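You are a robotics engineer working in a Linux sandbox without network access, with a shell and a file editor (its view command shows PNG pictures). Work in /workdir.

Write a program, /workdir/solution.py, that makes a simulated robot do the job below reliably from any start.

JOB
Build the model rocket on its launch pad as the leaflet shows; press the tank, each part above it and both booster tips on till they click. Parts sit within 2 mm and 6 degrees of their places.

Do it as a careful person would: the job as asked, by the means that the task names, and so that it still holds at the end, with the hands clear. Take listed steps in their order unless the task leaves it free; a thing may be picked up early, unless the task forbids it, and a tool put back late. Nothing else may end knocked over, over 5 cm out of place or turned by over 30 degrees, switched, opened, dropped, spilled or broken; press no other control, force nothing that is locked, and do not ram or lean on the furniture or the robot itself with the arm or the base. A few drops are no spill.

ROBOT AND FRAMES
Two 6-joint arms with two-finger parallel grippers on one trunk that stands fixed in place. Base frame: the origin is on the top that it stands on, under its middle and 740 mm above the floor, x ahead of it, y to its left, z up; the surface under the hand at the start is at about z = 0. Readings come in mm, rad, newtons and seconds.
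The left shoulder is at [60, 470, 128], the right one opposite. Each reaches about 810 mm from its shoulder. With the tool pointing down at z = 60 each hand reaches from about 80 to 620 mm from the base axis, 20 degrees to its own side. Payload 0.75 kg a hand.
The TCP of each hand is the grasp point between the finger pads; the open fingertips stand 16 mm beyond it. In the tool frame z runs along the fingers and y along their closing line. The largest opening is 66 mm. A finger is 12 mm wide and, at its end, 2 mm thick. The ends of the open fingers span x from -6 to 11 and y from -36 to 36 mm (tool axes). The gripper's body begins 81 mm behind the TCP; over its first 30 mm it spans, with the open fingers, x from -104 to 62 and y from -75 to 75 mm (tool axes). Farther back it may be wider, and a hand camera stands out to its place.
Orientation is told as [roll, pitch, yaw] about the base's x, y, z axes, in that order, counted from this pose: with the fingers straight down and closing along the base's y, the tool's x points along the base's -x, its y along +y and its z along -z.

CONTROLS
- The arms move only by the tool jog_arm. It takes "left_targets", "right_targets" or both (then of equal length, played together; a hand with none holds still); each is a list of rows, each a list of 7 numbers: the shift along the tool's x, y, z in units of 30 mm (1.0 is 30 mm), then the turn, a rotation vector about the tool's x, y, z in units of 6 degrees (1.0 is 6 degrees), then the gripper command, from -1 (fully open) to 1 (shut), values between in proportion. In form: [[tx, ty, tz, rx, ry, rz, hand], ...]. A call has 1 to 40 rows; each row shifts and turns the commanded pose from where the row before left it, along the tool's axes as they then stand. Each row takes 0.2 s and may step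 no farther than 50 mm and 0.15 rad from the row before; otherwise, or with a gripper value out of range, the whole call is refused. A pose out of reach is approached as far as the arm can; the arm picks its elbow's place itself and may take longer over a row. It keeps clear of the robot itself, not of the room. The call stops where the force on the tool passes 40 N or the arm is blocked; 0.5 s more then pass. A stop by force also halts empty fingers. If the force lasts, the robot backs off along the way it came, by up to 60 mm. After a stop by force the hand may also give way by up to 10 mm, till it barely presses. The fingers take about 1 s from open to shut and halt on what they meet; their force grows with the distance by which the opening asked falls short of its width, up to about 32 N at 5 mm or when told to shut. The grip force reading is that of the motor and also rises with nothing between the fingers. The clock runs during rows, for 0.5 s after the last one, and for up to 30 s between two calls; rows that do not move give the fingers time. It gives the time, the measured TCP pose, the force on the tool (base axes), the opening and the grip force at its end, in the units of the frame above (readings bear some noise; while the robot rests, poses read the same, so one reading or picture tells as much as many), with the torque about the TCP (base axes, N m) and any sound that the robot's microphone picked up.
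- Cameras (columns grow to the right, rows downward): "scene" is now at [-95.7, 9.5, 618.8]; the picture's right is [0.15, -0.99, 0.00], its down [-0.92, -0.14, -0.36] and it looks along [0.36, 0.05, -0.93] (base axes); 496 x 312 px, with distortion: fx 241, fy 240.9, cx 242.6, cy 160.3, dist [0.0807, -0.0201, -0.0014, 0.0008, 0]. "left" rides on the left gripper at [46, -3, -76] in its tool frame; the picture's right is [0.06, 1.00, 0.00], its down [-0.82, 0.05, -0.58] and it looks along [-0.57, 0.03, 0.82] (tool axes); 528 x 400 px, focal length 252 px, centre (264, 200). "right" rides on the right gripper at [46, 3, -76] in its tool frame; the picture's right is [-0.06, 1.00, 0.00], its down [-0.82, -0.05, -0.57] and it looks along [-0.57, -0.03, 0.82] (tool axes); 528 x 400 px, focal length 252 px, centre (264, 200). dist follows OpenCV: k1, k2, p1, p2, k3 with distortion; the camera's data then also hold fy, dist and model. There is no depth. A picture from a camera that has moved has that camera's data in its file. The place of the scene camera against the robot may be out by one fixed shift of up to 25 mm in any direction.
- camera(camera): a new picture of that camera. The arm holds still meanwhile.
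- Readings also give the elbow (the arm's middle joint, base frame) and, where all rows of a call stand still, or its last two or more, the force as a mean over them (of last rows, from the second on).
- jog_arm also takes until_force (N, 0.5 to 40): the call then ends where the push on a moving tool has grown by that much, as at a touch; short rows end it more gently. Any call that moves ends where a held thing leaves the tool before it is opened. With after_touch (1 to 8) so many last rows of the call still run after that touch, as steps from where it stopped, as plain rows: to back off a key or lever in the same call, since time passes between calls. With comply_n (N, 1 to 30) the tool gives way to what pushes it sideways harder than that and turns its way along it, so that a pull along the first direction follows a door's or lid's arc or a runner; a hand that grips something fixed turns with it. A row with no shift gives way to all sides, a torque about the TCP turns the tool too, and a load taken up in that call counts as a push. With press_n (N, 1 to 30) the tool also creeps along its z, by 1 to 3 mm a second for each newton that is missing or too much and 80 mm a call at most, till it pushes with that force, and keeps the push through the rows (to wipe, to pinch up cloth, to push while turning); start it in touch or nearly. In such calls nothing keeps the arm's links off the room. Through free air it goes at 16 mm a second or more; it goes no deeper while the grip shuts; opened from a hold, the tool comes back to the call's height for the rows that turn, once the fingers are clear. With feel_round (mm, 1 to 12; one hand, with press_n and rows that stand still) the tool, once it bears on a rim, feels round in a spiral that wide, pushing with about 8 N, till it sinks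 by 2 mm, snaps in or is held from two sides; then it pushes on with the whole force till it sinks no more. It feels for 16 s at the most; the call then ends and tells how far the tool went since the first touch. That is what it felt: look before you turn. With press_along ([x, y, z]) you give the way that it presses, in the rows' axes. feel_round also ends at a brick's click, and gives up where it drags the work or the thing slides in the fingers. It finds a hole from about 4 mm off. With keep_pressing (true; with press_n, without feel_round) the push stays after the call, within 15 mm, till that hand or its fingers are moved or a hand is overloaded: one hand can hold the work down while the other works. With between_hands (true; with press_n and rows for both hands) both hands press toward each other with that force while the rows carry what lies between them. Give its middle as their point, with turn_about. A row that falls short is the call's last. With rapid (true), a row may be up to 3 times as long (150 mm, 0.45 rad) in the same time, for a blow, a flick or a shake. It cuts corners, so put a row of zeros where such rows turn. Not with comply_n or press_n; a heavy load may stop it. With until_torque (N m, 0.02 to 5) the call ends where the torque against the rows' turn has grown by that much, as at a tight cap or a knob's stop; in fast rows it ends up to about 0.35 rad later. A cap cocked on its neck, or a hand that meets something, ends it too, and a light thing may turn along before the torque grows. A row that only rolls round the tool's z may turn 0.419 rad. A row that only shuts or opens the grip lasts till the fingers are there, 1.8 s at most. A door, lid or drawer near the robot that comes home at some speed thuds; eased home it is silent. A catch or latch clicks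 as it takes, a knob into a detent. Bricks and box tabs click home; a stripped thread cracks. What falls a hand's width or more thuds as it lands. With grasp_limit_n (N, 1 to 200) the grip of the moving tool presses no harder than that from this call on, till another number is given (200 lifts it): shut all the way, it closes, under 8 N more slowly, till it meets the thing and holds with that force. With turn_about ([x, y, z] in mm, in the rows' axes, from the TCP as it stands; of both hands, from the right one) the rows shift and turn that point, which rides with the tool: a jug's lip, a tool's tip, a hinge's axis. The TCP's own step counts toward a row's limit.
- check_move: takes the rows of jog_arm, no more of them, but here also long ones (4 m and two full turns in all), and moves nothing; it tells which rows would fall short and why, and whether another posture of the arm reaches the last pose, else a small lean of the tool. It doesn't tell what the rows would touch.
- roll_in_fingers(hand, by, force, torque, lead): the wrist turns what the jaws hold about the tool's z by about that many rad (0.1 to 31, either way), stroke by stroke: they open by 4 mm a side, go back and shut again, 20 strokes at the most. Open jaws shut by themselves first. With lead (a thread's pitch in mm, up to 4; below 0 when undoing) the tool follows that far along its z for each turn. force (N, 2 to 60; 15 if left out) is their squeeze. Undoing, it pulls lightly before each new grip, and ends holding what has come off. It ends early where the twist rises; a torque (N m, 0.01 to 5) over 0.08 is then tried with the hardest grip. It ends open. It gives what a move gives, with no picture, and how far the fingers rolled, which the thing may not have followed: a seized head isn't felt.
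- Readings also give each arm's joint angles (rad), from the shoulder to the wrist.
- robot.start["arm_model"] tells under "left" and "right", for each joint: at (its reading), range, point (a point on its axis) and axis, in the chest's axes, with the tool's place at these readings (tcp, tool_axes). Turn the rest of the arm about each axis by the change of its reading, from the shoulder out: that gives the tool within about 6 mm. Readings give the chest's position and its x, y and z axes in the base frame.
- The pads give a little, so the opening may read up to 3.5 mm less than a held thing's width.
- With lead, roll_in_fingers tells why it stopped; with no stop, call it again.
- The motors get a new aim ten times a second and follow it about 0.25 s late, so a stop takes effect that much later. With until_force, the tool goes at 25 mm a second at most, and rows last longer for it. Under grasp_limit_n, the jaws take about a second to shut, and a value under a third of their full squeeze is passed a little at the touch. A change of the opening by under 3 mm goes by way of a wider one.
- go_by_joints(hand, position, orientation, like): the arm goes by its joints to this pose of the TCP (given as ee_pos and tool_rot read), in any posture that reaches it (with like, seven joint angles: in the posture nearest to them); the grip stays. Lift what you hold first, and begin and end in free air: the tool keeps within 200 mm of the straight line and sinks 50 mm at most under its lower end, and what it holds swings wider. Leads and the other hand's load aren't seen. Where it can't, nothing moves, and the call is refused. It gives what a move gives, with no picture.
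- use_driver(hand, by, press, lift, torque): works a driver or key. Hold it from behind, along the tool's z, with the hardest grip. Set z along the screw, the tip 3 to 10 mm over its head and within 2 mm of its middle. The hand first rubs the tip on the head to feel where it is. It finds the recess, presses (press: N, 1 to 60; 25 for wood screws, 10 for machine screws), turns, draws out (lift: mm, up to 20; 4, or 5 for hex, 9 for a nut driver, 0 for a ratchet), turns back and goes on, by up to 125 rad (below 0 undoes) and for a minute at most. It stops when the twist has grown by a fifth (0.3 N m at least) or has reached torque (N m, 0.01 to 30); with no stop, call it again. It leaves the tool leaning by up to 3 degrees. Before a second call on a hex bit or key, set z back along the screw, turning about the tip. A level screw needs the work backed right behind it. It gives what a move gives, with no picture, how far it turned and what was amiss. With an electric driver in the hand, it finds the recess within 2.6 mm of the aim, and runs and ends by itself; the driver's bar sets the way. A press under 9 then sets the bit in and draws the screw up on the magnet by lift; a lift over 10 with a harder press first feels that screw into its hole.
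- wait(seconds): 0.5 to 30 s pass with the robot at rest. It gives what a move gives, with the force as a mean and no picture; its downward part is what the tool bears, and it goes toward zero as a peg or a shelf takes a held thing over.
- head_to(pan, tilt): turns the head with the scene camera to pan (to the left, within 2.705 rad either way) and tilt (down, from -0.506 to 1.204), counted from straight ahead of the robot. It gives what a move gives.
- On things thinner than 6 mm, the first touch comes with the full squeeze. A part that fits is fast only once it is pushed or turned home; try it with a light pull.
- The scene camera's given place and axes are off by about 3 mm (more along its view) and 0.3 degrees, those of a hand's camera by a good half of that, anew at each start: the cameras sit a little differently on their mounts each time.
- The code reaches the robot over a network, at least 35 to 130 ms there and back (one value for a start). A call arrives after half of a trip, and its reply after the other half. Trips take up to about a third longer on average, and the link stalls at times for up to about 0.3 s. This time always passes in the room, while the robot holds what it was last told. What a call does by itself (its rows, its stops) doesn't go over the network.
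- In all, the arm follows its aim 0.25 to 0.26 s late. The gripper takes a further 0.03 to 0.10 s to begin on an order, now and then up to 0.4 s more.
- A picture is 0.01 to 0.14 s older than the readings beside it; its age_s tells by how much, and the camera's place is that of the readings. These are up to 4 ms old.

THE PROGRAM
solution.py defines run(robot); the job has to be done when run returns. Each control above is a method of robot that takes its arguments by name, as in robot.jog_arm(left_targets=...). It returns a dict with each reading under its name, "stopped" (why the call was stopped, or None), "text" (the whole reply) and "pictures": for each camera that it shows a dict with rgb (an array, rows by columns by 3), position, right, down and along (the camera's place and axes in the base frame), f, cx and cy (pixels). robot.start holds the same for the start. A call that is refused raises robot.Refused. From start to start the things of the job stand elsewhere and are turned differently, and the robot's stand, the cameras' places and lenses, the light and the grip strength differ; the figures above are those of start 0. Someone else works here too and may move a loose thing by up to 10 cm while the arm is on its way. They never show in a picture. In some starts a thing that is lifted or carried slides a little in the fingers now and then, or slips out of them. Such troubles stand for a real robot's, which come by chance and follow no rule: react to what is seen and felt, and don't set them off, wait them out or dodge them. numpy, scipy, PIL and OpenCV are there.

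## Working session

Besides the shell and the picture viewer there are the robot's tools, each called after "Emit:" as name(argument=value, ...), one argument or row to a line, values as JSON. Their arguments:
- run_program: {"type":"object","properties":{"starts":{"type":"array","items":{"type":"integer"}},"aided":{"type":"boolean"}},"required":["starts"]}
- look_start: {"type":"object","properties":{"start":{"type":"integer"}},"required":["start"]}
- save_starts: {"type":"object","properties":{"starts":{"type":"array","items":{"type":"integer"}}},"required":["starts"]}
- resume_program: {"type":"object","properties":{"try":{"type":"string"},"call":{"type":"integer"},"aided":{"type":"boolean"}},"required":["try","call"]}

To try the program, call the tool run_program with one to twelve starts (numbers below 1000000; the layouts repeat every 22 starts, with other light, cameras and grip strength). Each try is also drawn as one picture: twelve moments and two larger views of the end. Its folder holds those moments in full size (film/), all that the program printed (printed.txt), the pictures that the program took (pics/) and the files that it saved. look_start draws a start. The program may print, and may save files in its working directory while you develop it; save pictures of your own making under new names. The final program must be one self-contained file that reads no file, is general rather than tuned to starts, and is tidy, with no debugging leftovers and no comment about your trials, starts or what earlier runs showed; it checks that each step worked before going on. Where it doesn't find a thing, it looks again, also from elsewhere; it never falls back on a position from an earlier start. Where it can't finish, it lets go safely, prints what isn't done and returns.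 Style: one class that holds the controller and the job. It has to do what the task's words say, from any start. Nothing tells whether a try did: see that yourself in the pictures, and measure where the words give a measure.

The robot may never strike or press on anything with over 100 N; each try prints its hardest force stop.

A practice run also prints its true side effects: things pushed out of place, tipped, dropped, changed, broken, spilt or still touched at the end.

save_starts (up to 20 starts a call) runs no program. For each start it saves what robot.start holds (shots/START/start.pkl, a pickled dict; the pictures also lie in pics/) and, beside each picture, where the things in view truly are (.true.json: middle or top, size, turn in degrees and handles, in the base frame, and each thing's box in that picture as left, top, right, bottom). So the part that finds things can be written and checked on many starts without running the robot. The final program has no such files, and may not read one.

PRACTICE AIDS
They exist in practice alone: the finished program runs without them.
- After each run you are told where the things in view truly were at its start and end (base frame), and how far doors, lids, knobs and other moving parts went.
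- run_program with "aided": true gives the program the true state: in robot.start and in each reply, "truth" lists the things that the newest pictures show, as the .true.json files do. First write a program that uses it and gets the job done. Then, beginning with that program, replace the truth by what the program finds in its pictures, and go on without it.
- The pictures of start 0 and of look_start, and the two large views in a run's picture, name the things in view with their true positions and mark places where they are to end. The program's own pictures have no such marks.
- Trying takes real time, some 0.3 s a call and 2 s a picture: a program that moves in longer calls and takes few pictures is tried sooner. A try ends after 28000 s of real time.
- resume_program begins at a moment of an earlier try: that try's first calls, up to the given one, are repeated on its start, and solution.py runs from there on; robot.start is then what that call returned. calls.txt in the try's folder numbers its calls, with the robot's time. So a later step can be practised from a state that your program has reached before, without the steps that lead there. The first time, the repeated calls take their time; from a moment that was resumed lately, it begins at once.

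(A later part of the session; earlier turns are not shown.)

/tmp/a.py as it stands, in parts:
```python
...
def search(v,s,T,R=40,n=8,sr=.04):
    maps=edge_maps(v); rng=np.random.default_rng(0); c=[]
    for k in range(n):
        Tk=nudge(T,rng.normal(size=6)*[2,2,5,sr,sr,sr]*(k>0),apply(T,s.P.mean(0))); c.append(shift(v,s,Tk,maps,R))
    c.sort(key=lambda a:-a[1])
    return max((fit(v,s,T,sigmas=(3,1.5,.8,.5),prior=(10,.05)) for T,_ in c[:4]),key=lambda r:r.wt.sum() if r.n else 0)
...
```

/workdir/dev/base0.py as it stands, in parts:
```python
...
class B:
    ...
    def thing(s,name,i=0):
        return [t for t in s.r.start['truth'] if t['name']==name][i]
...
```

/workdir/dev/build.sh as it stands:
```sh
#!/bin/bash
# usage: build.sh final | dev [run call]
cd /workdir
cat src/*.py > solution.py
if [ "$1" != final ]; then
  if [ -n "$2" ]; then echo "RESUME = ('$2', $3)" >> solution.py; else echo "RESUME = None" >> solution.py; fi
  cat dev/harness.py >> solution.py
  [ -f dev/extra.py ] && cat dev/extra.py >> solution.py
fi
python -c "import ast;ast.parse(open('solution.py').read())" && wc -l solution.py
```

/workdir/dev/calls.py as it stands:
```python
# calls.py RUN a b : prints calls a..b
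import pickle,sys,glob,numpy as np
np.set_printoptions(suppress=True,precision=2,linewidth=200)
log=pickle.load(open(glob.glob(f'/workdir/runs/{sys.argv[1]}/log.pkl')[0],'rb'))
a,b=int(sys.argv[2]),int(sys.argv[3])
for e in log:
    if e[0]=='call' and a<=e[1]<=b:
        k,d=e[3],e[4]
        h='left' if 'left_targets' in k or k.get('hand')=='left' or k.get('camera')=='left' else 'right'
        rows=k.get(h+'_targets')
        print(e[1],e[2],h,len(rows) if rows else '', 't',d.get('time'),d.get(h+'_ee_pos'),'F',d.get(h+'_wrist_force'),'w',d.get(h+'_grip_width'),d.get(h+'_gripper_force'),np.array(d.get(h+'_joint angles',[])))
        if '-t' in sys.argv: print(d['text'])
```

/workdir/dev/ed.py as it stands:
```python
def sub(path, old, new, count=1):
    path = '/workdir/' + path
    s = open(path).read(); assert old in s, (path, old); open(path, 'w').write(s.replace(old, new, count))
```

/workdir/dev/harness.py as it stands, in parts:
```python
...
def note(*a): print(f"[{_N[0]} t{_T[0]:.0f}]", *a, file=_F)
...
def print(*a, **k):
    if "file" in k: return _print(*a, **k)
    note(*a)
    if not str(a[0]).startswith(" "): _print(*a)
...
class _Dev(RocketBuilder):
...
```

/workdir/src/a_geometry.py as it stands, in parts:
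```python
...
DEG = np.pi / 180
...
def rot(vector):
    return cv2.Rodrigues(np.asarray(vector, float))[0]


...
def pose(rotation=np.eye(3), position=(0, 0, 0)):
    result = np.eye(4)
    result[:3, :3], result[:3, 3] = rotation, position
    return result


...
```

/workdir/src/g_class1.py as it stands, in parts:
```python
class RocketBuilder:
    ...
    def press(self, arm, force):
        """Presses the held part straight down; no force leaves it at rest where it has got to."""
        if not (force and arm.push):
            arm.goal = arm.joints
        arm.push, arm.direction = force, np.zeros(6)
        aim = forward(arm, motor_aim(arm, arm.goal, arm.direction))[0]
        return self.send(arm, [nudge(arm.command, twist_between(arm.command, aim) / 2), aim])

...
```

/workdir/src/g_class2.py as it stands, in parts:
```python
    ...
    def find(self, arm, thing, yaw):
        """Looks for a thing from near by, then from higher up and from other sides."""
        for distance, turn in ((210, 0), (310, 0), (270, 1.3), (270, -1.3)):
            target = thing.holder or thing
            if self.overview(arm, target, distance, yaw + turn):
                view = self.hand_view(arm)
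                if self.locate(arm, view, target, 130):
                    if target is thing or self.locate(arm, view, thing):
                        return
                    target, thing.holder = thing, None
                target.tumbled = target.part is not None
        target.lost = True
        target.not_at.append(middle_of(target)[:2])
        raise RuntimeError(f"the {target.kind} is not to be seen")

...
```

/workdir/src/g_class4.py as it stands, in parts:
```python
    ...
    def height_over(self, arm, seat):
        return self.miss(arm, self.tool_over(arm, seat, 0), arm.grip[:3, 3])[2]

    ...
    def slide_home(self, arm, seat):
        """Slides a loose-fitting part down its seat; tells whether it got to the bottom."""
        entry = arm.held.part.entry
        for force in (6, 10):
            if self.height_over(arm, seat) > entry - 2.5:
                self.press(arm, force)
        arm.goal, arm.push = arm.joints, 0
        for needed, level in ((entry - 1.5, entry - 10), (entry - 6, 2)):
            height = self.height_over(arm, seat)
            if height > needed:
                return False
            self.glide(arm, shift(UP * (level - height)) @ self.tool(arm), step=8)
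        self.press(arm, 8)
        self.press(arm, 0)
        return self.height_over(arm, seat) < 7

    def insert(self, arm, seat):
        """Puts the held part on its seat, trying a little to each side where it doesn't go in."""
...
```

```bash
cd /workdir; sed -n 199,236p runs/023_start61/trace.txt | cut -c1-200; sed -n 288,317p runs/023_start61/trace.txt | cut -c1-200; echo; sed -n 123,177p runs/023_start80/trace.txt | cut -c1-200; grep -h " slide booster\| slide fin\| slide tail" runs/02[13]*/trace.txt | awk '{print $4,$5,int($6+100.5)-100}' | sort | uniq -c | sort -k2,2 -k4,4n
```

```text
[311 t403] ==== step 7 booster cpu 42
[314 t408] plan booster right cost 2.3 at [322.  69.   0.] lean 20  1.0s
[317 t414]   locate r booster True [323.3  70.7  47.1] tilt 0 az -0 yaw 0 moved 2.4 inn [ 0.9  2.  -1.2  0.1  0.1  0.4] 0.86/164/0.99 best 0.86 0.2s
[321 t419]   locate r booster True [322.3  69.   47.6] tilt 0 az -0 yaw -3 moved 1.9 inn [-1.4 -1.7  1.   0.3  0.1  0.1] 0.85/157/0.89 best 0.85 0.2s
[322 t420]   settle 2.5 1 [1.6 1.4 1.7] bias [ 2. -3.  9. -3. -4.  5.]
[323 t422]   settle 1.5 1 [ 0.1 -1.  -1.2] bias [ 2.  1. -3. -1.  8.  1.]
[324 t422]   locate r booster True [322.4  69.1  47.5] tilt 0 az -0 yaw -2 moved 0.1 inn [-0.3 -0.1 -0.4 -0.   0.2  0.6] 0.85/154/0.95 best 0.85 0.2s
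[332 t431]   grip booster True w 25.3 hold [-4.4 -1.1 -4.6] axis [-19.2  -0.7] chg [-0.4  0.6  0.1] [-0.3 -0.1  0.7] 0.81/119/0.79 0.82/120/0.78
[332 t431]   locate r pad True [ 118.7 -171.2   72. ] tilt 0 az -0 yaw -42 moved 0.3 inn [ 0.7 -0.8 -0.1  0.  -0.2  0. ] 0.81/446/0.98 best 0.81 0.3s
[334 t436]   settle 1.5 1 [0.9 0.3 0.8] bias [-3.  2. -0.  5.  3. -7.]
[335 t436]   grip booster True w 25.3 hold [-4.4 -1.  -4.5] axis [-19.2  -0.8] chg [-0.1  0.2  0. ] [-0.1 -0.1  0.1] 0.83/122/0.83 0.83/122/0.83
[335 t436]   locate r pad True [ 118.6 -171.1   72. ] tilt 0 az -0 yaw -42 moved 0.2 inn [-0.1 -0.2 -0.3 -0.1 -0.2 -0.1] 0.83/405/1.00 best 0.83 0.3s
[335 t436]  enter booster [0. 0. 0.]
[340 t441]   settle 0.8 5 [-0.9 -0.6 -0. ] bias [-3.  5. -2.  2.  4. -1.]
[341 t442]   ins booster 0 [-0.1  0.3 72.9] [ 0.   0.1 -0. ] [0.8, -0.4, 2.0]
[342 t443]   ins booster 0 [-0.4  0.3 70.7] [-0.   0.2  0. ] [-1.0, 0.6, 3.4]
[343 t444]   ins booster 0 [ 1.2 -0.3 69.4] [-0.1 -0.1  0. ] [2.0, 1.9, 3.3]
[344 t445]   ins booster 0 [ 0.6  0.3 67.6] [ 0.1 -0.1 -0.1] [1.9, 2.3, 4.0]
[345 t446]   ins booster 0 [-0.5 -0.1 64.9] [ 0.1  0.  -0.1] [-1.0, 0.8, 1.8]
[346 t447]   ins booster 0 [-0.5 -1.  60.7] [-0.  -0.  -0.2] [-0.3, 0.8, 3.4]
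[349 t452]   ins booster 0 [-0.1  0.1  8.3] [ 0.6  0.1 -0.3] [1.5, -1.3, -1.1]
[349 t452]  slide booster False 8.3
[352 t455]   settle 1.5 1 [-0.1 -0.2 -0.3] bias [ 1. -0. -0. -2. -0. -0.]
[353 t455]   grip booster True w 25.3 hold [-4.4 -1.  -4.5] axis [-19.1  -0.7] chg [-0.  -0.1  0. ] [ 0.  -0.  -0.1] 0.82/122/0.84 0.82/122/0.84
[353 t455]   locate r pad True [ 118.7 -171.2   72. ] tilt 0 az -0 yaw -43 moved 0.1 inn [ 0.2 -0.2 -0.9 -0.1  0.  -1.4] 0.83/400/0.99 best 0.83 0.2s
[353 t455]  enter booster [0. 0. 0.]
[355 t458]   settle 0.8 2 [-0.1 -0.4  0.1] bias [-0.  1. -1. -0.  1.  1.]
[356 t459]   ins booster 0 [ 1.1 -0.3 72.1] [ 0.1 -0.3  0.1] [-0.1, 1.2, 4.4]
[357 t460]   ins booster 0 [ 0.4  1.3 70.7] [ 0.3  0.1 -0.1] [-2.3, 0.4, 2.2]
[358 t461]   ins booster 0 [ 0.8 -1.2 68.8] [-0.2 -0.1 -0. ] [4.5, 4.3, 2.6]
[359 t462]   ins booster 0 [-0.3 -1.  68.6] [-0.3  0.1  0. ] [3.3, 4.4, 1.7]
[360 t463]   ins booster 0 [-0.6 -0.1 68.6] [-0.   0.1  0. ] [0.9, 3.0, 2.2]
[361 t464]   ins booster 0 [-1.1 -0.4 66.1] [-0.1  0.1  0. ] [-1.4, 0.8, 3.3]
[362 t465]   ins booster 0 [-0.3  0.4 61. ] [ 0.1  0.2 -0.1] [-0.7, 1.1, 3.4]
[365 t470]   ins booster 0 [1.5 2.  8.8] [ 0.6  0.  -0.3] [0.6, -0.2, -0.3]
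[365 t470]  slide booster False 8.8
[369 t474]   settle 1.5 2 [-1.2 -0.3  1.1] bias [-3.  3. -2.  3. -1. -3.]
[370 t474]   grip booster True w 25.3 hold [-4.4 -1.  -4.6] axis [-19.2  -0.6] chg [ 0.1 -0.1 -0.1] [ 0.1  0.1 -0.1] 0.82/122/0.84 0.82/122/0.84
[436 t547]  set_down booster
[437 t547]   grip booster True w 25.3 hold [-4.4 -0.9 -4.6] axis [-20.6  -0.5] chg [-0.  -0.1  0. ] [ 0.  -0.  -0.1] 0.81/122/0.84 0.81/122/0.84
[437 t547]  landing tilt 0 lean 21
[444 t557]   settle 2 1 [-0.4 -0.2  0.4] bias [-2.  2. -2.  6.  1. -8.]
[450 t563] Setback: the booster does not go on.
[453 t567] plan booster right cost 1.3 at [ 238. -182.    0.] lean 0  0.8s
[456 t572]   locate r booster True [ 238.6 -182.    47.6] tilt 0 az -0 yaw -0 moved 0.7 inn [ 0.2  0.5 -0.6  0.2  0.3  0. ] 0.83/151/0.90 best 0.83 0.2s
[460 t576]   locate r booster True [ 238.4 -182.3   48.2] tilt 0 az -0 yaw -0 moved 0.7 inn [-0.4 -0.6  1.  -0.   0.1 -0. ] 0.85/134/0.86 best 0.85 0.2s
[461 t578]   settle 2.5 1 [-0.8  0.6  0.6] bias [-1.  3. -3. -0.  5. -1.]
[462 t579]   settle 1.5 1 [0.9 0.9 1.1] bias [-0.  3.  0. -0.  3.  0.]
[463 t579]   locate r booster True [ 238.4 -182.3   48.1] tilt 0 az -0 yaw -0 moved 0.1 inn [-0.3  0.1 -0.2  0.   0.2 -0. ] 0.85/144/0.85 best 0.85 0.2s
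[469 t587]   grip booster True w 25.6 hold [-0.2 -1.  -0.6] axis [ 0.3 -0.8] chg [0.2 1.2 0. ] [-0.9  0.1 -0. ] 0.82/117/0.70 0.82/117/0.70
[469 t587]   locate r pad True [ 118.9 -171.    71.9] tilt 0 az -0 yaw -43 moved 0.3 inn [ 0.7  0.3  0.5  0.2  0.  -1.5] 0.81/575/0.99 best 0.81 0.3s
[474 t594]   settle 1.5 4 [-1.2 -0.9 -0.3] bias [-1.  2. -1.  2.  1. -0.]
[475 t594]   grip booster True w 25.6 hold [-0.2 -1.  -0.6] axis [ 0.3 -0.8] chg [-0.1 -0.   0.1] [ 0. -0.  0.] 0.78/107/0.66 0.78/107/0.66
[475 t594]   locate r pad True [ 118.9 -171.1   72. ] tilt 0 az -0 yaw -43 moved 0.1 inn [-0.5 -0.2  0.4  0.4  0.1 -0.1] 0.84/403/0.82 best 0.84 0.2s
[475 t594]  enter booster [0. 0. 0.]
[480 t600]   settle 0.8 5 [0.9 0.8 0.3] bias [ 1.  1.  2.  0.  2. -2.]
[481 t601]   ins booster 0 [-0.2  0.8 73.7] [ 0.1 -0.3  0.5] [1.0, 1.6, 2.3]
[482 t602]   ins booster 0 [-0.6 -0.8 70.9] [-0.1  0.3 -0.1] [-0.4, 0.6, 2.9]
[483 t603]   ins booster 0 [ 0.6 -1.2 69.5] [-0.1  0.1 -0.1] [2.2, 1.6, 3.4]
[484 t604]   ins booster 0 [ 0.6  0.  68.7] [ 0.   0.  -0.1] [2.1, -1.0, 3.8]
[485 t605]   ins booster 0 [ 0.6 -0.3 65.9] [ 0.1 -0.  -0.1] [1.9, 0.3, 3.3]
[486 t606]   ins booster 0 [ 0.4 -0.5 59.8] [ 0.1  0.  -0.1] [0.2, -0.4, 3.8]
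[489 t610]   ins booster 0 [-0.2 -0.1  2. ] [ 0.1 -0.  -0. ] [2.5, 4.5, 1.3]
[489 t610]  slide booster True 2.0
[494 t615]   locate r pad True [ 118.5 -170.7   71.9] tilt 0 az -0 yaw -43 moved 0.6 inn [-0.5  0.7 -0.4  0.1 -0.  -0.2] 0.85/637/0.95 best 0.85 0.4s
[494 t615]   locate r booster True [ 148.3 -197.6   77.3] tilt 0 az 0 yaw 77 moved 1.1 inn [ 0.3  0.7 -0.9 -0.1 -0.2  0. ] 0.80/89/0.93 best 0.80 0.1s
[494 t615]  inspect booster [ 0.3  0.6 -0.9 -0.2 -0.1  0. ]
[494 t615] ==== step 8 tip cpu 60

[185 t248] ==== step 4 fin cpu 27
[188 t254] plan fin left cost 11.1 at [ 84. 339.   5.] lean 50  0.3s
[191 t261]   locate l rack True [108.3 271.3   2.6] tilt 0 az -0 yaw 2 moved 1.2 inn [-2.8  6.3 -1.8  0.4 -0.7 -0.4] 0.86/147/1.00 best 0.86 0.2s
[191 t261]   locate l fin False [106.8 340.3  32.2] tilt 0 az -0 yaw 2 moved 0.0 inn None 0.59/14/1.00  0.0s
[194 t264]   locate l fin True [106.8 340.5  32.3] tilt 0 az -0 yaw 1 moved 0.3 inn [ 0.   0.   0.4 -0.4 -0.1 -0.5] 79 77 63 77 62 69 61 64 57 65 64 53 52 58 58 56 57 60 59 63 64 best 0.79 3.0s
[194 t264] Setback: the fin stands otherwise than was planned for.
[197 t274] plan fin left cost 15.7 at [ 82. 340.   5.] lean 60  0.2s
[200 t281]   locate l fin True [107.1 340.8  32.4] tilt 0 az -0 yaw 1 moved 0.4 inn [ 1.1  0.5  1.2 -0.2 -0.2  0.4] 0.81/142/0.98 best 0.81 0.2s
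[204 t286]   locate l fin True [ 61.2 337.9  27. ] tilt 0 az 0 yaw -171 moved 6.5 inn [ 0.   0.  -0.9 -0.3  0.  -0. ] 0.78/85/1.00 0.63/87/1.00 0.82/56/0.91 best 0.82 0.6s
[204 t286] Setback: the fin is not where it was.
[208 t296] plan fin left cost 42.7 at [ 86. 342.  -0.] lean 40  0.3s
[211 t301]   locate l fin True [112.  341.3  27. ] tilt 0 az -0 yaw 1 moved 1.4 inn [ 0.   0.   0.4  0.3 -0.3  0. ] 0.37/58/0.46 0.86/109/0.97 best 0.86 0.6s
[213 t306] plan fin left cost 13.5 at [ 87. 341.   0.] lean -30  0.2s
[216 t310]   locate l fin True [107.3 344.3  27.2] tilt 0 az -0 yaw 2 moved 5.4 inn [-4.   7.4  3.6  0.2 -0.7  0.9] 0.85/126/0.99 best 0.85 0.2s
[222 t320]   locate l fin True [106.3 344.5  27.4] tilt 0 az 0 yaw 1 moved 1.1 inn [-3.9  2.1  4.   0.   0.6 -0.3] 0.85/115/0.99 best 0.85 0.2s
[223 t322]   settle 2.5 1 [-0.1 -0.7  2. ] bias [ 1.  2.  2.  2. -5.  4.]
[224 t323] ! jog_arm None ["left hand out of reach, approached as far as the arm can: row 3 (row 3: the arm would meet the robot's body; short by 7.0 mm and 0.0 rad)"]
[225 t324] Setback: the left arm stopped short.
[229 t333] plan fin left cost 21.1 at [ 81. 344.   0.] lean 60  0.3s
[232 t337]   locate l fin True [106.  344.6  27.5] tilt 0 az -0 yaw 2 moved 0.3 inn [-0.8  2.1  1.   0.2 -0.2  0.4] 0.89/128/0.99 best 0.89 0.2s
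[234 t341] plan fin left cost 20.8 at [ 81. 344.   0.] lean 60  0.4s
[237 t348]   locate l fin True [106.2 344.6  27.5] tilt 0 az -0 yaw 2 moved 0.3 inn [ 1.7  0.4  0.8  0.5 -0.1  0.2] 0.79/121/1.00 0.80/122/1.00 best 0.80 0.7s
[241 t355]   locate l fin True [106.5 344.6  27.6] tilt 0 az -0 yaw 2 moved 0.4 inn [-1.5 -0.6  1.8 -0.5  0.2  0.3] 0.82/99/0.99 best 0.82 0.2s
[242 t356]   settle 2.5 1 [-1.   0.4  0.4] bias [-0.  3. -2.  0. -0.  1.]
[243 t357] ! jog_arm None ["left hand out of reach, approached as far as the arm can: row 3 (row 3: the arm would meet the robot's body; short by 6.0 mm and 0.0 rad)"]
[244 t358] Setback: the left arm stopped short.
[248 t367] plan fin left cost 23.7 at [ 82. 344.   1.] lean 60  0.2s
[251 t371]   locate l fin True [106.4 344.5  27.6] tilt 0 az -0 yaw 2 moved 0.1 inn [-0.   0.7  0.6 -0.  -0.3  0.3] 0.90/128/0.93 best 0.90 0.2s
[253 t376] plan fin left cost 23.6 at [ 82. 344.   1.] lean 60  0.2s
[256 t383]   locate l fin True [106.5 344.5  27.6] tilt 0 az -0 yaw 2 moved 0.1 inn [ 0.9  0.   1.6  0.1 -0.   0.4] 76 77 58 56 78 53 64 54 56 60 55 47 53 48 48 53 62 59 52 51 52 best 0.78 2.9s
[260 t391]   locate l fin True [106.5 344.5  27.6] tilt 0 az -0 yaw 2 moved 0.1 inn [-1.9 -0.3  0.5 -0.2  0.2 -0.1] 0.83/93/0.90 best 0.83 0.2s
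[261 t392]   settle 2.5 1 [-0.8  2.   0.2] bias [-2.  1. -2. -3. -1. -4.]
[262 t394]   settle 1.5 1 [ 0.2 -0.5  1.4] bias [-2.  3. -1. -3. -5. -3.]
[263 t394]   locate l fin True [106.4 344.5  27.7] tilt 0 az -0 yaw 2 moved 0.1 inn [-1.4 -0.3 -0.5  0.1  0.3 -0.2] 0.81/107/0.60 best 0.81 0.2s
[264 t395]   settle 1.2 1 [ 0.7 -0.1 -0.7] bias [-3.  3. -1. -3. -3. -5.]
[270 t403]   grip fin True w 3.9 hold [3.9 1.8 3. ] axis [-48.8  -0.4] chg [3.8 0.4 4.2] [-0.2 -1.7  0.3] 0.71/46/0.92 0.85/61/0.91
[270 t403]   locate l pad True [222.6  -1.4  43.8] tilt 0 az 0 yaw 38 moved 0.8 inn [ 2.4 -1.7 -2.   0.3  0.2  0.5] 0.77/182/0.96 best 0.77 0.1s
[273 t407]   settle 1.5 2 [ 0.2  0.1 -0.2] bias [ 0.  0.  1.  0.  1. -1.]
[274 t407]   grip fin True w 3.9 hold [4.1 1.9 2.7] axis [-48.9  -0. ] chg [ 0.4 -0.1 -0.4] [ 0.1  0.3 -0.3] 0.86/62/0.89 0.84/60/0.89
[274 t407]   locate l pad True [222.7  -1.4  43.8] tilt 0 az 0 yaw 38 moved 0.1 inn [ 0.1 -0.1 -0.3  0.5  0.4  0.1] 0.72/232/0.88 best 0.72 0.2s
[274 t407]  enter fin [0. 0. 0.]
[279 t412]   settle 0.8 5 [ 0.3  0.9 -0.3] bias [-4.  1. -4. -5. -0.  4.]
[280 t414]   ins fin 0 [ 0.2 -0.4 58.4] [-0.4 -0.1 -0.1] [-2.0, 5.2, 0.7]
[281 t414]   ins fin 0 [ 0.2 -0.9 57.9] [-0.4 -0.7 -0.3] [2.0, -0.1, 4.6]
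[282 t416]   ins fin 0 [-0.9  0.3 54.5] [ 0.1 -0.3 -0.2] [0.2, -1.1, 3.4]
[283 t417]   ins fin 0 [-1.7  0.1 53.4] [ 0.2 -0.1 -0.3] [-0.2, -0.2, 3.7]
[284 t418]   ins fin 0 [-0.8 -0.5 52.6] [-0.   0.  -0.1] [-0.6, -0.6, 3.5]
[285 t419]   ins fin 6 [-0.1  0.  50.8] [0.2 0.2 0.3] [0.7, -2.1, 0.1]
[286 t420]   ins fin 0 [ 0.6 -0.4 45.8] [0.2 0.3 0.5] [0.7, -2.0, 4.9]
[289 t424]   ins fin 0 [ 0.2 -0.5  2.5] [0.6 1.2 0.5] [-4.1, 3.4, -0.9]
[289 t424]  slide fin True 2.5
[294 t429]   locate l pad True [223.   -1.4  43.8] tilt 0 az 0 yaw 39 moved 0.3 inn [ 0.4  0.1 -0.3  0.2  0.1  0.8] 0.70/278/0.96 best 0.70 0.3s
[294 t429]   locate l fin True [226.8  40.2  48.2] tilt 0 az 0 yaw 84 moved 0.8 inn [-0.6 -0.2 -0.7  0.   0.3  0.8] 0.90/22/1.00 best 0.90 0.1s
[294 t429]  inspect fin [-0.5 -0.1 -0.6  0.   0.2  0.6]
[294 t429] ==== step 5 tank cpu 46
      3 booster True -1
      7 booster True 0
     13 booster True 1
     14 booster True 2
      5 booster True 3
      3 booster True 4
      1 booster True 5
      1 booster False 8
      5 booster False 9
      1 booster False 66
     11 fin True -1
     37 fin True 0
     26 fin True 1
     11 fin True 2
      9 fin True 3
      2 fin True 4
      1 fin False 51
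      2 fin False 52
     14 fin False 53
      3 fin False 54
      1 fin False 55
      6 tail True 0
     11 tail True 1
      5 tail True 2
      1 tail True 3
      1 tail True 4
```

```bash
cd /workdir/dev; python calls.py 023_start61 321 328; grep -h "  grip" ../runs/02[13]*/trace.txt | python -c "
import sys,re,numpy as np
H=[]
for l in sys.stdin:
    m=re.search(r'grip (.*?) (True|False) w \S+ hold \[(.*?)\]',l); H.append(np.array(m[3].split(),float))
H=np.array(H); print(np.percentile(H,[0,1,5,50,95,99,100],axis=0))"
```

```text
321 camera right  t None None F None w None None []
322 jog_arm right 2 t 420.2 [324.9, 80.5, 126.2] F [9.2, 17.7, 1.3] w 46.3 0.1 [ 1.15  0.67  0.    0.95 -0.1   1.12  0.16]
323 jog_arm right 4 t 421.6 [322.8, 78.5, 92.3] F [0.8, 1.3, 3.5] w 46.3 0.1 [ 1.16  0.68  0.    1.06 -0.12  1.    0.18]
324 camera right  t None None F None w None None []
325 jog_arm right 2 t 423.4 [321.2, 77.9, 87.5] F [-1.8, -3.0, 1.2] w 25.3 26.1 [ 1.16  0.68  0.    1.06 -0.12  1.01  0.19]
326 jog_arm right 3 t 424.6 [321.5, 78.4, 111.6] F [0.3, 1.0, -5.2] w 25.3 26.1 [ 1.16  0.68  0.    0.99 -0.12  1.09  0.18]
327 go_by_joints right  t 425.4 [321.5, 78.2, 111.9] F [-0.5, -0.5, -1.4] w 25.3 25.5 [ 1.16  0.68  0.    0.99 -0.12  1.1   0.18]
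[[-6.2 -3.1 -5.8]
 [-4.3 -3.  -4.6]
 [-1.7 -2.4 -2.8]
 [ 0.  -0.3 -0.8]
 [ 1.4  1.7  1.4]
 [ 2.5  2.4  4.4]
 [ 4.1  2.6 10. ]]
```

```bash
cd /workdir; python - <<'EOF'
import sys; sys.path.insert(0,'dev')
from ed import sub
sub('src/g_class4.py','return self.height_over(arm, seat) < 7\n','return self.height_over(arm, seat) < 3 + entry / 5\n')
sub('src/g_class2.py','''        for distance, turn in ((210, 0), (310, 0), (270, 1.3), (270, -1.3)):
            target = thing.holder or thing
''','''        for distance, turn in ((210, 0), (310, 0), (270, 1.3), (270, -1.3)):
            target = thing.holder or thing
''')
sub('src/g_class2.py','''                    target, thing.holder = thing, None
''','''                    if distance > 210:
                        target, thing.holder = thing, None
''')
EOF
sed -n '/def find/,/is not to be seen/p' src/g_class2.py; cat dev/extra_drop.py | head -40
```

```text
    def find(self, arm, thing, yaw):
        """Looks for a thing from near by, then from higher up and from other sides."""
        for distance, turn in ((210, 0), (310, 0), (270, 1.3), (270, -1.3)):
            target = thing.holder or thing
            if self.overview(arm, target, distance, yaw + turn):
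                view = self.hand_view(arm)
                if self.locate(arm, view, target, 130):
                    if target is thing or self.locate(arm, view, thing):
                        return
                    if distance > 210:
                        target, thing.holder = thing, None
                target.tumbled = target.part is not None
        target.lost = True
        target.not_at.append(middle_of(target)[:2])
        raise RuntimeError(f"the {target.kind} is not to be seen")

# ---- dev: drop every part once
_approach = _Dev.approach; _dropped = {}
def _drop(s, plan):
    arm, thing = plan.arm, plan.thing; n = len(s.mounted)
    if n in _dropped or n in (2, 4) or is_fallen(thing.frame): return _approach(s, plan)
    _dropped[n] = 1; rng = np.random.default_rng(n + int(abs(s.rocket.frame[0, 3]) * 1000))
    spots = [p for p in FREE_SPOTS if 130 < p[0, 3] < 350 and length(p[:2, 3] - arm.shoulder[:2]) < 520]
    spot = max(spots, key=lambda p: min(min(shape_distance(e.shape, e.frame, np.array([[*p[:2, 3], 10, 40.]])) for e in s.others(thing)), 50) + 15 * rng.random())
    T = s.tool(arm).copy(); T[:3, 3] = (*spot[:2, 3], 130); s.travel(arm, T)
    a = rng.random() * 6.28; T = nudge(T, np.r_[0, 0, -15, 0.55 * np.cos(a), 0.55 * np.sin(a), 0]); s.glide(arm, T)
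    note(" DROP", thing.kind, T[:3, 3].round()); s.set_opening(arm, 66); s.lift(arm, 30); s.set_opening(arm, 0)
    raise RuntimeError("dropped on purpose")
_Dev.approach = _drop
```

```bash
cd /workdir; ls runs/023_start35/state_*; cat > dev/extra.py <<'EOF'
# ---- dev: a false slide in the first two grip checks of a tip
_cg = _Dev.check_grip; _cnt = [0]
def _false(s, arm, view):
    ok = _cg(s, arm, view)
    if arm.held.kind == "tip" and _cnt[0] < 2:
        if not _cnt[0]: s._true = arm.grip.copy()
        _cnt[0] += 1; g = pose(rot((0, -6.4 * DEG, 0))) @ s._true; g[:3, 3] = s._true[:3, 3] + (-2.9, 0, 8.9); arm.grip = g; note(" FALSE grip")
    return ok
_Dev.check_grip = _false
EOF
dev/build.sh dev 023_start35 367
```

```text
runs/023_start35/state_102.pkl
runs/023_start35/state_1106.pkl
runs/023_start35/state_1251.pkl
runs/023_start35/state_1400.pkl
runs/023_start35/state_145.pkl
runs/023_start35/state_1548.pkl
runs/023_start35/state_1696.pkl
runs/023_start35/state_182.pkl
runs/023_start35/state_1840.pkl
runs/023_start35/state_1977.pkl
runs/023_start35/state_2128.pkl
runs/023_start35/state_2138.pkl
runs/023_start35/state_219.pkl
runs/023_start35/state_2285.pkl
runs/023_start35/state_2430.pkl
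runs/023_start35/state_256.pkl
runs/023_start35/state_292.pkl
runs/023_start35/state_3.pkl
runs/023_start35/state_330.pkl
runs/023_start35/state_367.pkl
runs/023_start35/state_52.pkl
runs/023_start35/state_670.pkl
runs/023_start35/state_816.pkl
runs/023_start35/state_956.pkl
1910 solution.py
```

Emit:
resume_program(
  try="023_start35",
  call=367,
)

```text
start 35: the program ran to its end; ended at 692 s after 169 calls; force stops 0; side effects: none; picture: runs/024_start35/film.png
truly, at the start (base frame, mm): launch pad middle [234.0, 47.0, 18.0], turned -36.0 degrees; tail section middle [-2.0, -147.0, 36.0], turned 16.0 degrees; fin middle [69.0, 279.0, 32.0], turned -32.0 degrees; fin middle [45.0, 240.0, 32.0], turned -32.0 degrees; fin middle [21.0, 201.0, 32.0], turned -32.0 degrees; fin middle [-3.0, 162.0, 32.0], turned -32.0 degrees; booster middle [168.0, 245.0, 48.0], turned -162.0 degrees; booster middle [264.0, 230.0, 48.0], turned -149.0 degrees; fuel tank middle [178.0, -229.0, 34.0], turned 125.0 degrees; booster tip middle [236.0, -135.0, 15.0], turned 6.0 degrees; booster tip middle [315.0, 219.0, 15.0], turned 175.0 degrees; stage adapter middle [292.0, -270.0, 16.0], turned -44.0 degrees; upper stage middle [124.0, -131.0, 25.0], turned 12.0 degrees; nose cone middle [83.0, -206.0, 24.0], turned 133.0 degrees; leaflet middle [485.0, 25.0, 133.0], turned -90.0 degrees; booster stand middle [244.0, 345.0, 18.0], turned -90.0 degrees
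truly, at the end (base frame, mm): launch pad middle [233.0, 47.0, 18.0], turned -36.0 degrees; tail section middle [233.0, 47.0, 52.0], turned -36.0 degrees; fin middle [240.0, 5.0, 49.0], turned -81.0 degrees; fin middle [226.0, 88.0, 49.0], turned 99.0 degrees; fin middle [192.0, 40.0, 49.0], turned -171.0 degrees; booster middle [266.0, 23.0, 78.0], turned -136.0 degrees; booster middle [200.0, 70.0, 78.0], turned -147.0 degrees; fuel tank middle [233.0, 47.0, 110.0], turned 144.0 degrees; booster tip middle [266.0, 23.0, 133.0], turned -116.0 degrees; booster tip middle [200.0, 70.0, 133.0], turned 175.0 degrees; stage adapter middle [233.0, 47.0, 150.0], turned 8.0 degrees; upper stage middle [233.0, 47.0, 181.0], turned 9.0 degrees; nose cone middle [233.0, 47.0, 220.0], turned 112.0 degrees; booster stand middle [244.0, 345.0, 18.0], turned -90.0 degrees; fin rack middle [35.0, 228.0, 8.0], turned -121.0 degrees
```

```bash
cd /workdir; sed -n 1,75p runs/024_start35/trace.txt | cut -c1-200
```

```text
[367 t0] ==== step 9 tip cpu 2
[370 t479] plan tip right cost 1.8 at [ 242. -134.    0.] lean -10  1.5s
[373 t485]   locate r tip True [ 239.2 -134.6   14.9] tilt 0 az -0 yaw -0 moved 2.5 inn [-2.5 -0.7 -0.2  0.   0.  -0. ] 0.86/40/1.00 best 0.86 0.2s
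[377 t490]   locate r tip True [ 239.4 -134.5   15. ] tilt 0 az -0 yaw -0 moved 0.2 inn [ 0.  -0.1  0.7  0.   0.  -0. ] 0.89/39/1.00 best 0.89 0.2s
[378 t492]   settle 2.5 1 [0.3 0.6 0.6] bias [ 0.  1.  1. -0.  0.  0.]
[379 t493]   settle 1.5 1 [-0.2 -0.2  1.3] bias [ 0.  3.  0. -0. -1. -1.]
[380 t493]   locate r tip True [ 239.6 -134.4   15. ] tilt 0 az -0 yaw -0 moved 0.2 inn [-0.2 -0.   0.5 -0.   0.   0. ] 0.89/40/1.00 best 0.89 0.2s
[386 t503]   grip tip True w 25.9 hold [-0.9 -1.3  0.7] axis [ 9.8 -0.3] chg [ 0.2 -0.1 -0.1] [-0.   0.2 -0. ] 0.90/21/1.00 0.90/20/1.00
[386 t503]  FALSE grip
[386 t503]   locate r pad True [238.4  47.6  74. ] tilt 0 az -0 yaw -35 moved 0.8 inn [-1.4  1.3 -0.1 -0.4  0.2 -1.1] 0.80/511/0.98 best 0.80 0.5s
[388 t507]   settle 1.5 1 [-0.7  0.8 -1.1] bias [-2. -0. -2.  2.  3. -6.]
[389 t507]   grip tip True w 25.9 hold [-0.9 -1.3  0.6] axis [ 9.7 -0.4] chg [ 2.9  0.  -8.9] [-0.   6.5 -0. ] 0.88/22/1.00 0.85/20/1.00
[389 t507]  FALSE grip
[389 t507]   locate r pad True [238.6  47.7  74. ] tilt 0 az -0 yaw -35 moved 0.2 inn [-0.  -0.2  0.2 -0.3  0.  -0.3] 0.80/325/1.00 best 0.80 0.4s
[389 t507]  enter tip [0. 0. 0.]
[394 t513]   settle 0.8 5 [-0.4  0.6  1.6] bias [-0.  3. -1.  0.  4. -0.]
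[395 t514]   ins tip 0 [0.5 0.4 9.2] [ 0.  -0.1 -0. ] [1.7, 0.7, 4.2]
[396 t515]   ins tip 0 [0.4 0.3 8.9] [ 0.  -0.1 -0. ] [2.0, 1.7, 4.8]
[397 t516]   ins tip 0 [-0.5 -0.3  4.8] [-0.3  0.1  0.1] [1.1, 2.8, 4.1]
[398 t517]   ins tip 0 [-0.5  0.5  4.7] [ 0.2 -0.   0.3] [7.8, 15.3, 2.4]
[400 t519]   ins tip 10 [-1.3 -2.6 -2.4] [-0.7  0.2  0.2] [2.2, 6.6, 5.3]
[401 t520]   ins tip 14 [-1.4 -3.5 -3.3] [-1.   0.2  0.2] [0.7, 1.7, 6.5]
[402 t521]   ins tip 18 [-0.8 -4.4 -6.3] [-1.4  0.3  0.3] [1.0, 1.1, 7.8]
[403 t522] ! jog_arm None ['heard: snap']
[405 t525]   ins tip 0 [  0.5  -5.5 -10.5] [-1.7  0.5 -0.1] [4.0, 8.3, 2.9]
[405 t525]  click tip True -10.5
[409 t530] ==== step 10 adapter cpu 9
[412 t535] plan adapter right cost 1.5 at [ 297. -267.    0.] lean 20  0.9s
[415 t539]   locate r adapter True [ 296.3 -268.    15.4] tilt 0 az 0 yaw 1 moved 1.4 inn [-1.6 -1.9 -1.9 -0.5  0.5  1. ] 0.82/190/1.00 best 0.82 0.4s
[419 t544]   locate r adapter True [ 295.8 -268.5   15.3] tilt 0 az 0 yaw 1 moved 0.8 inn [-1.1 -1.   0.5 -0.1  0.  -0.4] 0.79/177/1.00 best 0.79 0.3s
[420 t546]   settle 2.5 1 [1.2 1.3 1.3] bias [-0.  1.  1.  1.  3. -1.]
[421 t547]   settle 1.5 1 [0.3 0.4 0.7] bias [-1.  1.  2.  4.  1. -4.]
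[422 t547]   locate r adapter True [ 295.8 -268.4   15.3] tilt 0 az 0 yaw 2 moved 0.0 inn [-0.5 -0.4  0.3 -0.4 -0.1  1.1] 0.77/152/1.00 best 0.77 0.3s
[428 t556]   grip adapter True w 50.9 hold [ 0.8 -1.2 -0.2] axis [-20.5   0.3] chg [ 0.1  0.  -0. ] [ 0.1  0.8 -0.2] 0.82/149/1.00 0.82/149/1.00
[428 t556]   locate r pad True [238.7  48.4  74. ] tilt 0 az -0 yaw -35 moved 0.5 inn [ 0.5  1.7  0.6  0.2 -0.  -0.2] 0.78/378/0.99 best 0.78 0.6s
[430 t560]   settle 1.5 1 [1.  0.2 0.8] bias [ 0. -1.  3.  1. -2. -4.]
[431 t560]   grip adapter True w 50.8 hold [ 0.8 -1.2 -0.2] axis [-20.5   0.1] chg [-0.  0.  0.] [-0.1 -0.   0.2] 0.80/144/1.00 0.80/144/1.00
[431 t560]   locate r pad True [238.5  48.4  74. ] tilt 0 az -0 yaw -36 moved 0.3 inn [-0.1 -1.7 -0.8 -0.7  0.1 -0.7] 0.79/244/1.00 best 0.79 0.4s
[431 t560]  enter adapter [0. 0. 0.]
[436 t566]   settle 0.8 5 [-1.5  0.2  1.9] bias [-0.  1. -0.  3.  1. -0.]
[437 t567]   ins adapter 0 [-0.6  0.9 11.3] [ 0.3 -0.   0.1] [-0.2, 2.8, 4.2]
[438 t568]   ins adapter 0 [-0.1 -0.9  9.2] [-0.3  0.3  0.1] [-5.8, -11.9, -3.6]
[439 t569]   ins adapter 0 [ 2.  -0.4  9.2] [-0.1 -0.2 -0.4] [4.5, 8.4, 2.1]
[440 t570]   ins adapter 0 [ 0.8 -0.1  9.3] [ 0.1 -0.  -0.1] [3.1, 6.2, 0.4]
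[441 t572]   ins adapter 0 [0.5 1.2 6.9] [ 0.4 -0.2 -0.2] [5.3, 11.3, 7.0]
[442 t572]   ins adapter 0 [-1.  -0.4  6.3] [-0.1  0.1  0.2] [-1.2, -2.9, 2.4]
[444 t575]   ins adapter 10 [-0.6 -1.3  5.4] [-0.2  0.1  0.2] [3.1, 6.8, 8.2]
[445 t576]   ins adapter 14 [-1.2 -2.2  4.6] [-0.6  0.2  0.3] [-1.2, -4.2, 7.3]
[446 t577] ! jog_arm None ['heard: snap']
[448 t579]   ins adapter 0 [-0.9 -2.8  0.5] [-1.2  0.3  0.3] [-1.1, -3.2, -3.1]
[448 t579]  click adapter True 0.5
[452 t584] ==== step 11 upper stage cpu 16
[455 t589] plan upper stage right cost 0.7 at [ 130. -129.    0.] lean 20  0.4s
[458 t594]   locate r upper stage True [ 128.4 -127.7   24.5] tilt 0 az 0 yaw -1 moved 1.8 inn [-1.2  1.3 -0.1 -0.1 -0.1 -0.6] 0.84/140/1.00 best 0.84 0.2s
[462 t598]   locate r upper stage True [ 128.1 -127.9   24.5] tilt 0 az 0 yaw -1 moved 0.4 inn [-0.6 -0.5 -0.  -0.1  0.3 -0.6] 0.85/139/1.00 best 0.85 0.3s
[463 t599]   settle 2.5 1 [-0.2  1.3  1.3] bias [-0.  1.  0. -1.  3.  4.]
[464 t601]   settle 1.5 1 [ 1.2 -0.3  0.5] bias [-0.  2.  1.  8. -0. -7.]
[465 t601]   locate r upper stage True [ 128.2 -127.9   24.5] tilt 0 az 0 yaw -1 moved 0.1 inn [-0.  -0.1  0.4 -0.3  0.1  0.2] 0.85/129/1.00 best 0.85 0.3s
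[471 t608]   grip upper stage True w 36.5 hold [-0.6 -1.2 -0.3] axis [-19.5  -0.4] chg [ 0.1  0.  -0.1] [-0.1 -0.1  0.1] 0.82/104/1.00 0.82/103/1.00
[471 t608]   locate r pad True [238.5  48.5  82.7] tilt 0 az -0 yaw -35 moved 0.0 inn [ 0.3 -0.1  0.3 -0.  -0.2  0.2] 0.74/288/1.00 best 0.74 0.6s
[473 t613]   settle 1.5 1 [ 0.7 -0.2  1.8] bias [ 0. -0.  4.  1. -4. -1.]
[474 t613]   grip upper stage True w 36.5 hold [-0.6 -1.3 -0.3] axis [-19.8  -0.2] chg [ 0.1 -0.1 -0. ] [ 0.1  0.2 -0.3] 0.84/106/0.99 0.84/106/0.99
[474 t613]   locate r pad True [238.4  48.4  82.7] tilt 0 az -0 yaw -36 moved 0.1 inn [-0.5  0.5  0.6  0.2  0.3 -0.2] 0.80/377/0.99 best 0.80 0.6s
[474 t613]  enter upper stage [0. 0. 0.]
[479 t619]   settle 0.8 5 [ 0.4 -0.2 -1.6] bias [-2. -1. -1.  2. -2. -3.]
[480 t620]   ins upper stage 0 [ 1.2  1.3 12.7] [ 0.4 -0.1  0.1] [4.5, 13.2, 1.7]
[481 t621]   ins upper stage 0 [ 1.   0.6 11.7] [ 0.5 -0.2 -0. ] [6.4, 16.6, 3.9]
[482 t622]   ins upper stage 0 [ 0.3 -1.2  8.9] [-0.3  0.   0. ] [-1.0, -3.6, 0.3]
[483 t623]   ins upper stage 0 [ 0.7 -0.3  6.7] [-0.3 -0.  -0. ] [0.0, -4.4, 1.6]
[484 t624]   ins upper stage 0 [0.6 1.  8.1] [ 0.5 -0.  -0. ] [6.5, 16.7, 4.5]
[486 t626]   ins upper stage 10 [-1.2 -3.1  1.2] [-1.   0.5  0. ] [-0.9, -5.7, 0.4]
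[487 t627] ! jog_arm None ['heard: snap']
[489 t629]   ins upper stage 0 [-0.9 -2.7 -0.2] [-1.1  0.6 -0.1] [-0.8, -4.1, -4.3]
[489 t629]  click upper stage True -0.2
[493 t634] ==== step 12 nose cpu 21
```

```bash
cd /workdir; cat > dev/extra.py <<'EOF'
# ---- dev: the first press of each part ends before the click
_ch = _Dev.click_home; _done = set(); _ho = _Dev.height_over; _lie = [0]
def _weak(s, arm, seat):
    if len(s.mounted) in _done: return _ch(s, arm, seat)
    _done.add(len(s.mounted))
    for f in (5, 7): s.press(arm, f)
    s.press(arm, 0); note(" WEAK", s.height_over(arm, seat)); _lie[0] = 1
    return "snap" in s.heard
def _low(s, arm, seat):
    h = _ho(s, arm, seat) - 4 * _lie[0]; _lie[0] = 0; return h
_Dev.click_home = _weak; _Dev.height_over = _low
EOF
dev/build.sh dev 023_start35 367
```

```text
1912 solution.py
```

Emit:
resume_program(
  try="023_start35",
  call=367,
)

```text
start 35: the program ran to its end; ended at 704 s after 184 calls; force stops 0; side effects: none; picture: runs/025_start35/film.png
truly, at the start (base frame, mm): launch pad middle [234.0, 47.0, 18.0], turned -36.0 degrees; tail section middle [-2.0, -147.0, 36.0], turned 16.0 degrees; fin middle [69.0, 279.0, 32.0], turned -32.0 degrees; fin middle [45.0, 240.0, 32.0], turned -32.0 degrees; fin middle [21.0, 201.0, 32.0], turned -32.0 degrees; fin middle [-3.0, 162.0, 32.0], turned -32.0 degrees; booster middle [168.0, 245.0, 48.0], turned -162.0 degrees; booster middle [264.0, 230.0, 48.0], turned -149.0 degrees; fuel tank middle [178.0, -229.0, 34.0], turned 125.0 degrees; booster tip middle [236.0, -135.0, 15.0], turned 6.0 degrees; booster tip middle [315.0, 219.0, 15.0], turned 175.0 degrees; stage adapter middle [292.0, -270.0, 16.0], turned -44.0 degrees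; upper stage middle [124.0, -131.0, 25.0], turned 12.0 degrees; nose cone middle [83.0, -206.0, 24.0], turned 133.0 degrees; leaflet middle [485.0, 25.0, 133.0], turned -90.0 degrees; booster stand middle [244.0, 345.0, 18.0], turned -90.0 degrees
truly, at the end (base frame, mm): launch pad middle [233.0, 47.0, 18.0], turned -36.0 degrees; tail section middle [233.0, 47.0, 52.0], turned -36.0 degrees; fin middle [240.0, 5.0, 49.0], turned -81.0 degrees; fin middle [226.0, 88.0, 49.0], turned 99.0 degrees; fin middle [192.0, 40.0, 49.0], turned -171.0 degrees; booster middle [266.0, 23.0, 78.0], turned -133.0 degrees; booster middle [200.0, 70.0, 78.0], turned -152.0 degrees; fuel tank middle [233.0, 47.0, 110.0], turned 144.0 degrees; booster tip middle [265.0, 23.0, 134.0], turned -118.0 degrees; booster tip middle [200.0, 70.0, 133.0], turned 170.0 degrees; stage adapter middle [233.0, 47.0, 150.0], turned 8.0 degrees; upper stage middle [233.0, 47.0, 181.0], turned 6.0 degrees; nose cone middle [234.0, 47.0, 220.0], turned 127.0 degrees; booster stand middle [244.0, 345.0, 18.0], turned -90.0 degrees; fin rack middle [35.0, 228.0, 8.0], turned -121.0 degrees
```

```bash
cd /workdir; grep -A9 "WEAK" runs/025_start35/trace.txt | cut -c1-170
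```

```text
[398 t516]  WEAK 6.370042719580283
[399 t516]   grip tip True w 25.7 hold [ 0.4 -1.3  0.5] axis [ 9.8 -0.2] chg [-0.  -0.  -0.1] [0.  0.1 0. ] 0.87/24/1.00 0.87/24/1.00
[399 t516]   ins tip 0 [-1.1 -1.3  6.4] [-0.2  0.3  0.4] [-6.1, -11.4, -5.1]
[404 t522]   settle 1.2 4 [-0.7  1.   1.5] bias [ 1.  1.  0. -2. -0.  2.]
[407 t526]   ins tip 10 [-1.3 -0.7  3.1] [-0.1  0.2  0.1] [-4.1, -7.8, 2.7]
[408 t527] ! jog_arm None ['heard: snap']
[410 t529]   ins tip 0 [ 0.3 -1.  -0.9] [-0.4  0.3 -0. ] [1.9, 2.8, 1.0]
[410 t529]  click tip True -0.9
[414 t534] ==== step 10 adapter cpu 8
[417 t540] plan adapter right cost 1.4 at [ 297. -267.    0.] lean 20  0.7s
--
[448 t578]  WEAK 6.985281532803498
[449 t578]   grip adapter True w 50.8 hold [ 0.6 -1.4 -0.5] axis [-20.7  -0.2] chg [ 0.1 -0.1 -0. ] [ 0.1  0.1 -0.3] 0.81/145/1.00 0.81/144/1.00
[449 t578]   ins adapter 0 [-0.5 -2.2  7. ] [-0.7  0.   0.4] [0.7, 1.0, -0.2]
[452 t582]   settle 1.2 2 [0.4 0.1 1.1] bias [-1.  3. -3.  2.  8.  1.]
[455 t585]   ins adapter 10 [-0.1 -2.3  2.8] [-0.5  0.1 -0.2] [0.4, 0.5, 5.5]
[456 t586]   ins adapter 14 [-0.1 -2.3  1.7] [-0.5  0.2 -0.2] [-0.1, 2.4, 8.9]
[457 t587]   ins adapter 18 [ 0.3 -2.7 -0.8] [-1.   0.1 -0.2] [0.5, 0.1, 11.9]
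[458 t588]   ins adapter 23 [ 0.3 -2.7 -1. ] [-1.   0.1 -0.2] [-1.6, -3.3, 15.3]
[459 t589]   ins adapter 28 [-0.  -2.6 -1.3] [-1.   0.2 -0.1] [3.0, 8.8, 21.5]
[460 t590] ! jog_arm None ['heard: snap']
--
[501 t640]  WEAK 1.954781533964308
[502 t640]   grip upper stage True w 36.2 hold [ 0.1 -1.2 -0.6] axis [-19.5  -0.3] chg [0.  0.1 0. ] [-0.   0.1  0.1] 0.84/105/1.00 0.83/105/1.00
[502 t640]   ins upper stage 0 [-1.8 -2.   1.9] [-0.6  0.5 -0. ] [-0.1, -1.3, -1.4]
[504 t643]   settle 1.2 1 [-0.6  0.3 -0.1] bias [ 1.  2. -0. -1.  3.  3.]
[506 t646] ! jog_arm None ['heard: snap']
[508 t648]   ins upper stage 0 [-0.4 -0.9  2.7] [ 0.1 -0.  -0. ] [-1.8, -6.5, -0.2]
[508 t648]  click upper stage True 2.7
[512 t652] ==== step 12 nose cpu 19
[517 t659] plan nose right cost 2.0 at [  87. -203.    0.] lean 20  0.5s
[520 t664]   locate r nose True [  86.4 -201.7   23.8] tilt 0 az -0 yaw -0 moved 1.4 inn [-0.4  1.4 -1.7  0.  -0.1 -0.1] 0.90/61/1.00 best 0.90 0.2s
--
[545 t693]  WEAK -0.12524213376914872
[551 t704] errors [ 0.4 -0.1 -0.4 -0.1  0.3  5.   0.   0.7 -1.3  0.4 -0.3  0.   1.3  1.2  0.1  0.3 -0.1  0.7] [-1.3 -0.1 -0.4  3.1 -0.4 -0.5  0.   0.   0.6  4.  -0.9 -0. 
```

```bash
cd /workdir; mv dev/extra.py dev/extra_weak.py; python - <<'EOF'
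import sys; sys.path.insert(0,'dev')
from ed import sub
sub('src/g_class2.py','''        """Looks for a thing from near by, then from higher up and from other sides."""
        for distance, turn in ((210, 0), (310, 0), (270, 1.3), (270, -1.3)):
''','''        """Looks for a thing from near by, then from higher up and from other sides; a fin first in its rack."""
        for again, (distance, turn) in enumerate(((210, 0), (310, 0), (270, 1.3), (270, -1.3))):
''')
sub('src/g_class2.py','if distance > 210:','if again:')
EOF
cp -r src old/src_026; dev/build.sh dev; cd dev; timeout 550 python fake.py 3 2>&1 | tail -5; cd ..; awk 'length>120' src/*.py; df -h /workdir | tail -1
```

```text
1901 solution.py
The rocket is built.
/dev/vda        252G  8.3G   73G  11% /
```

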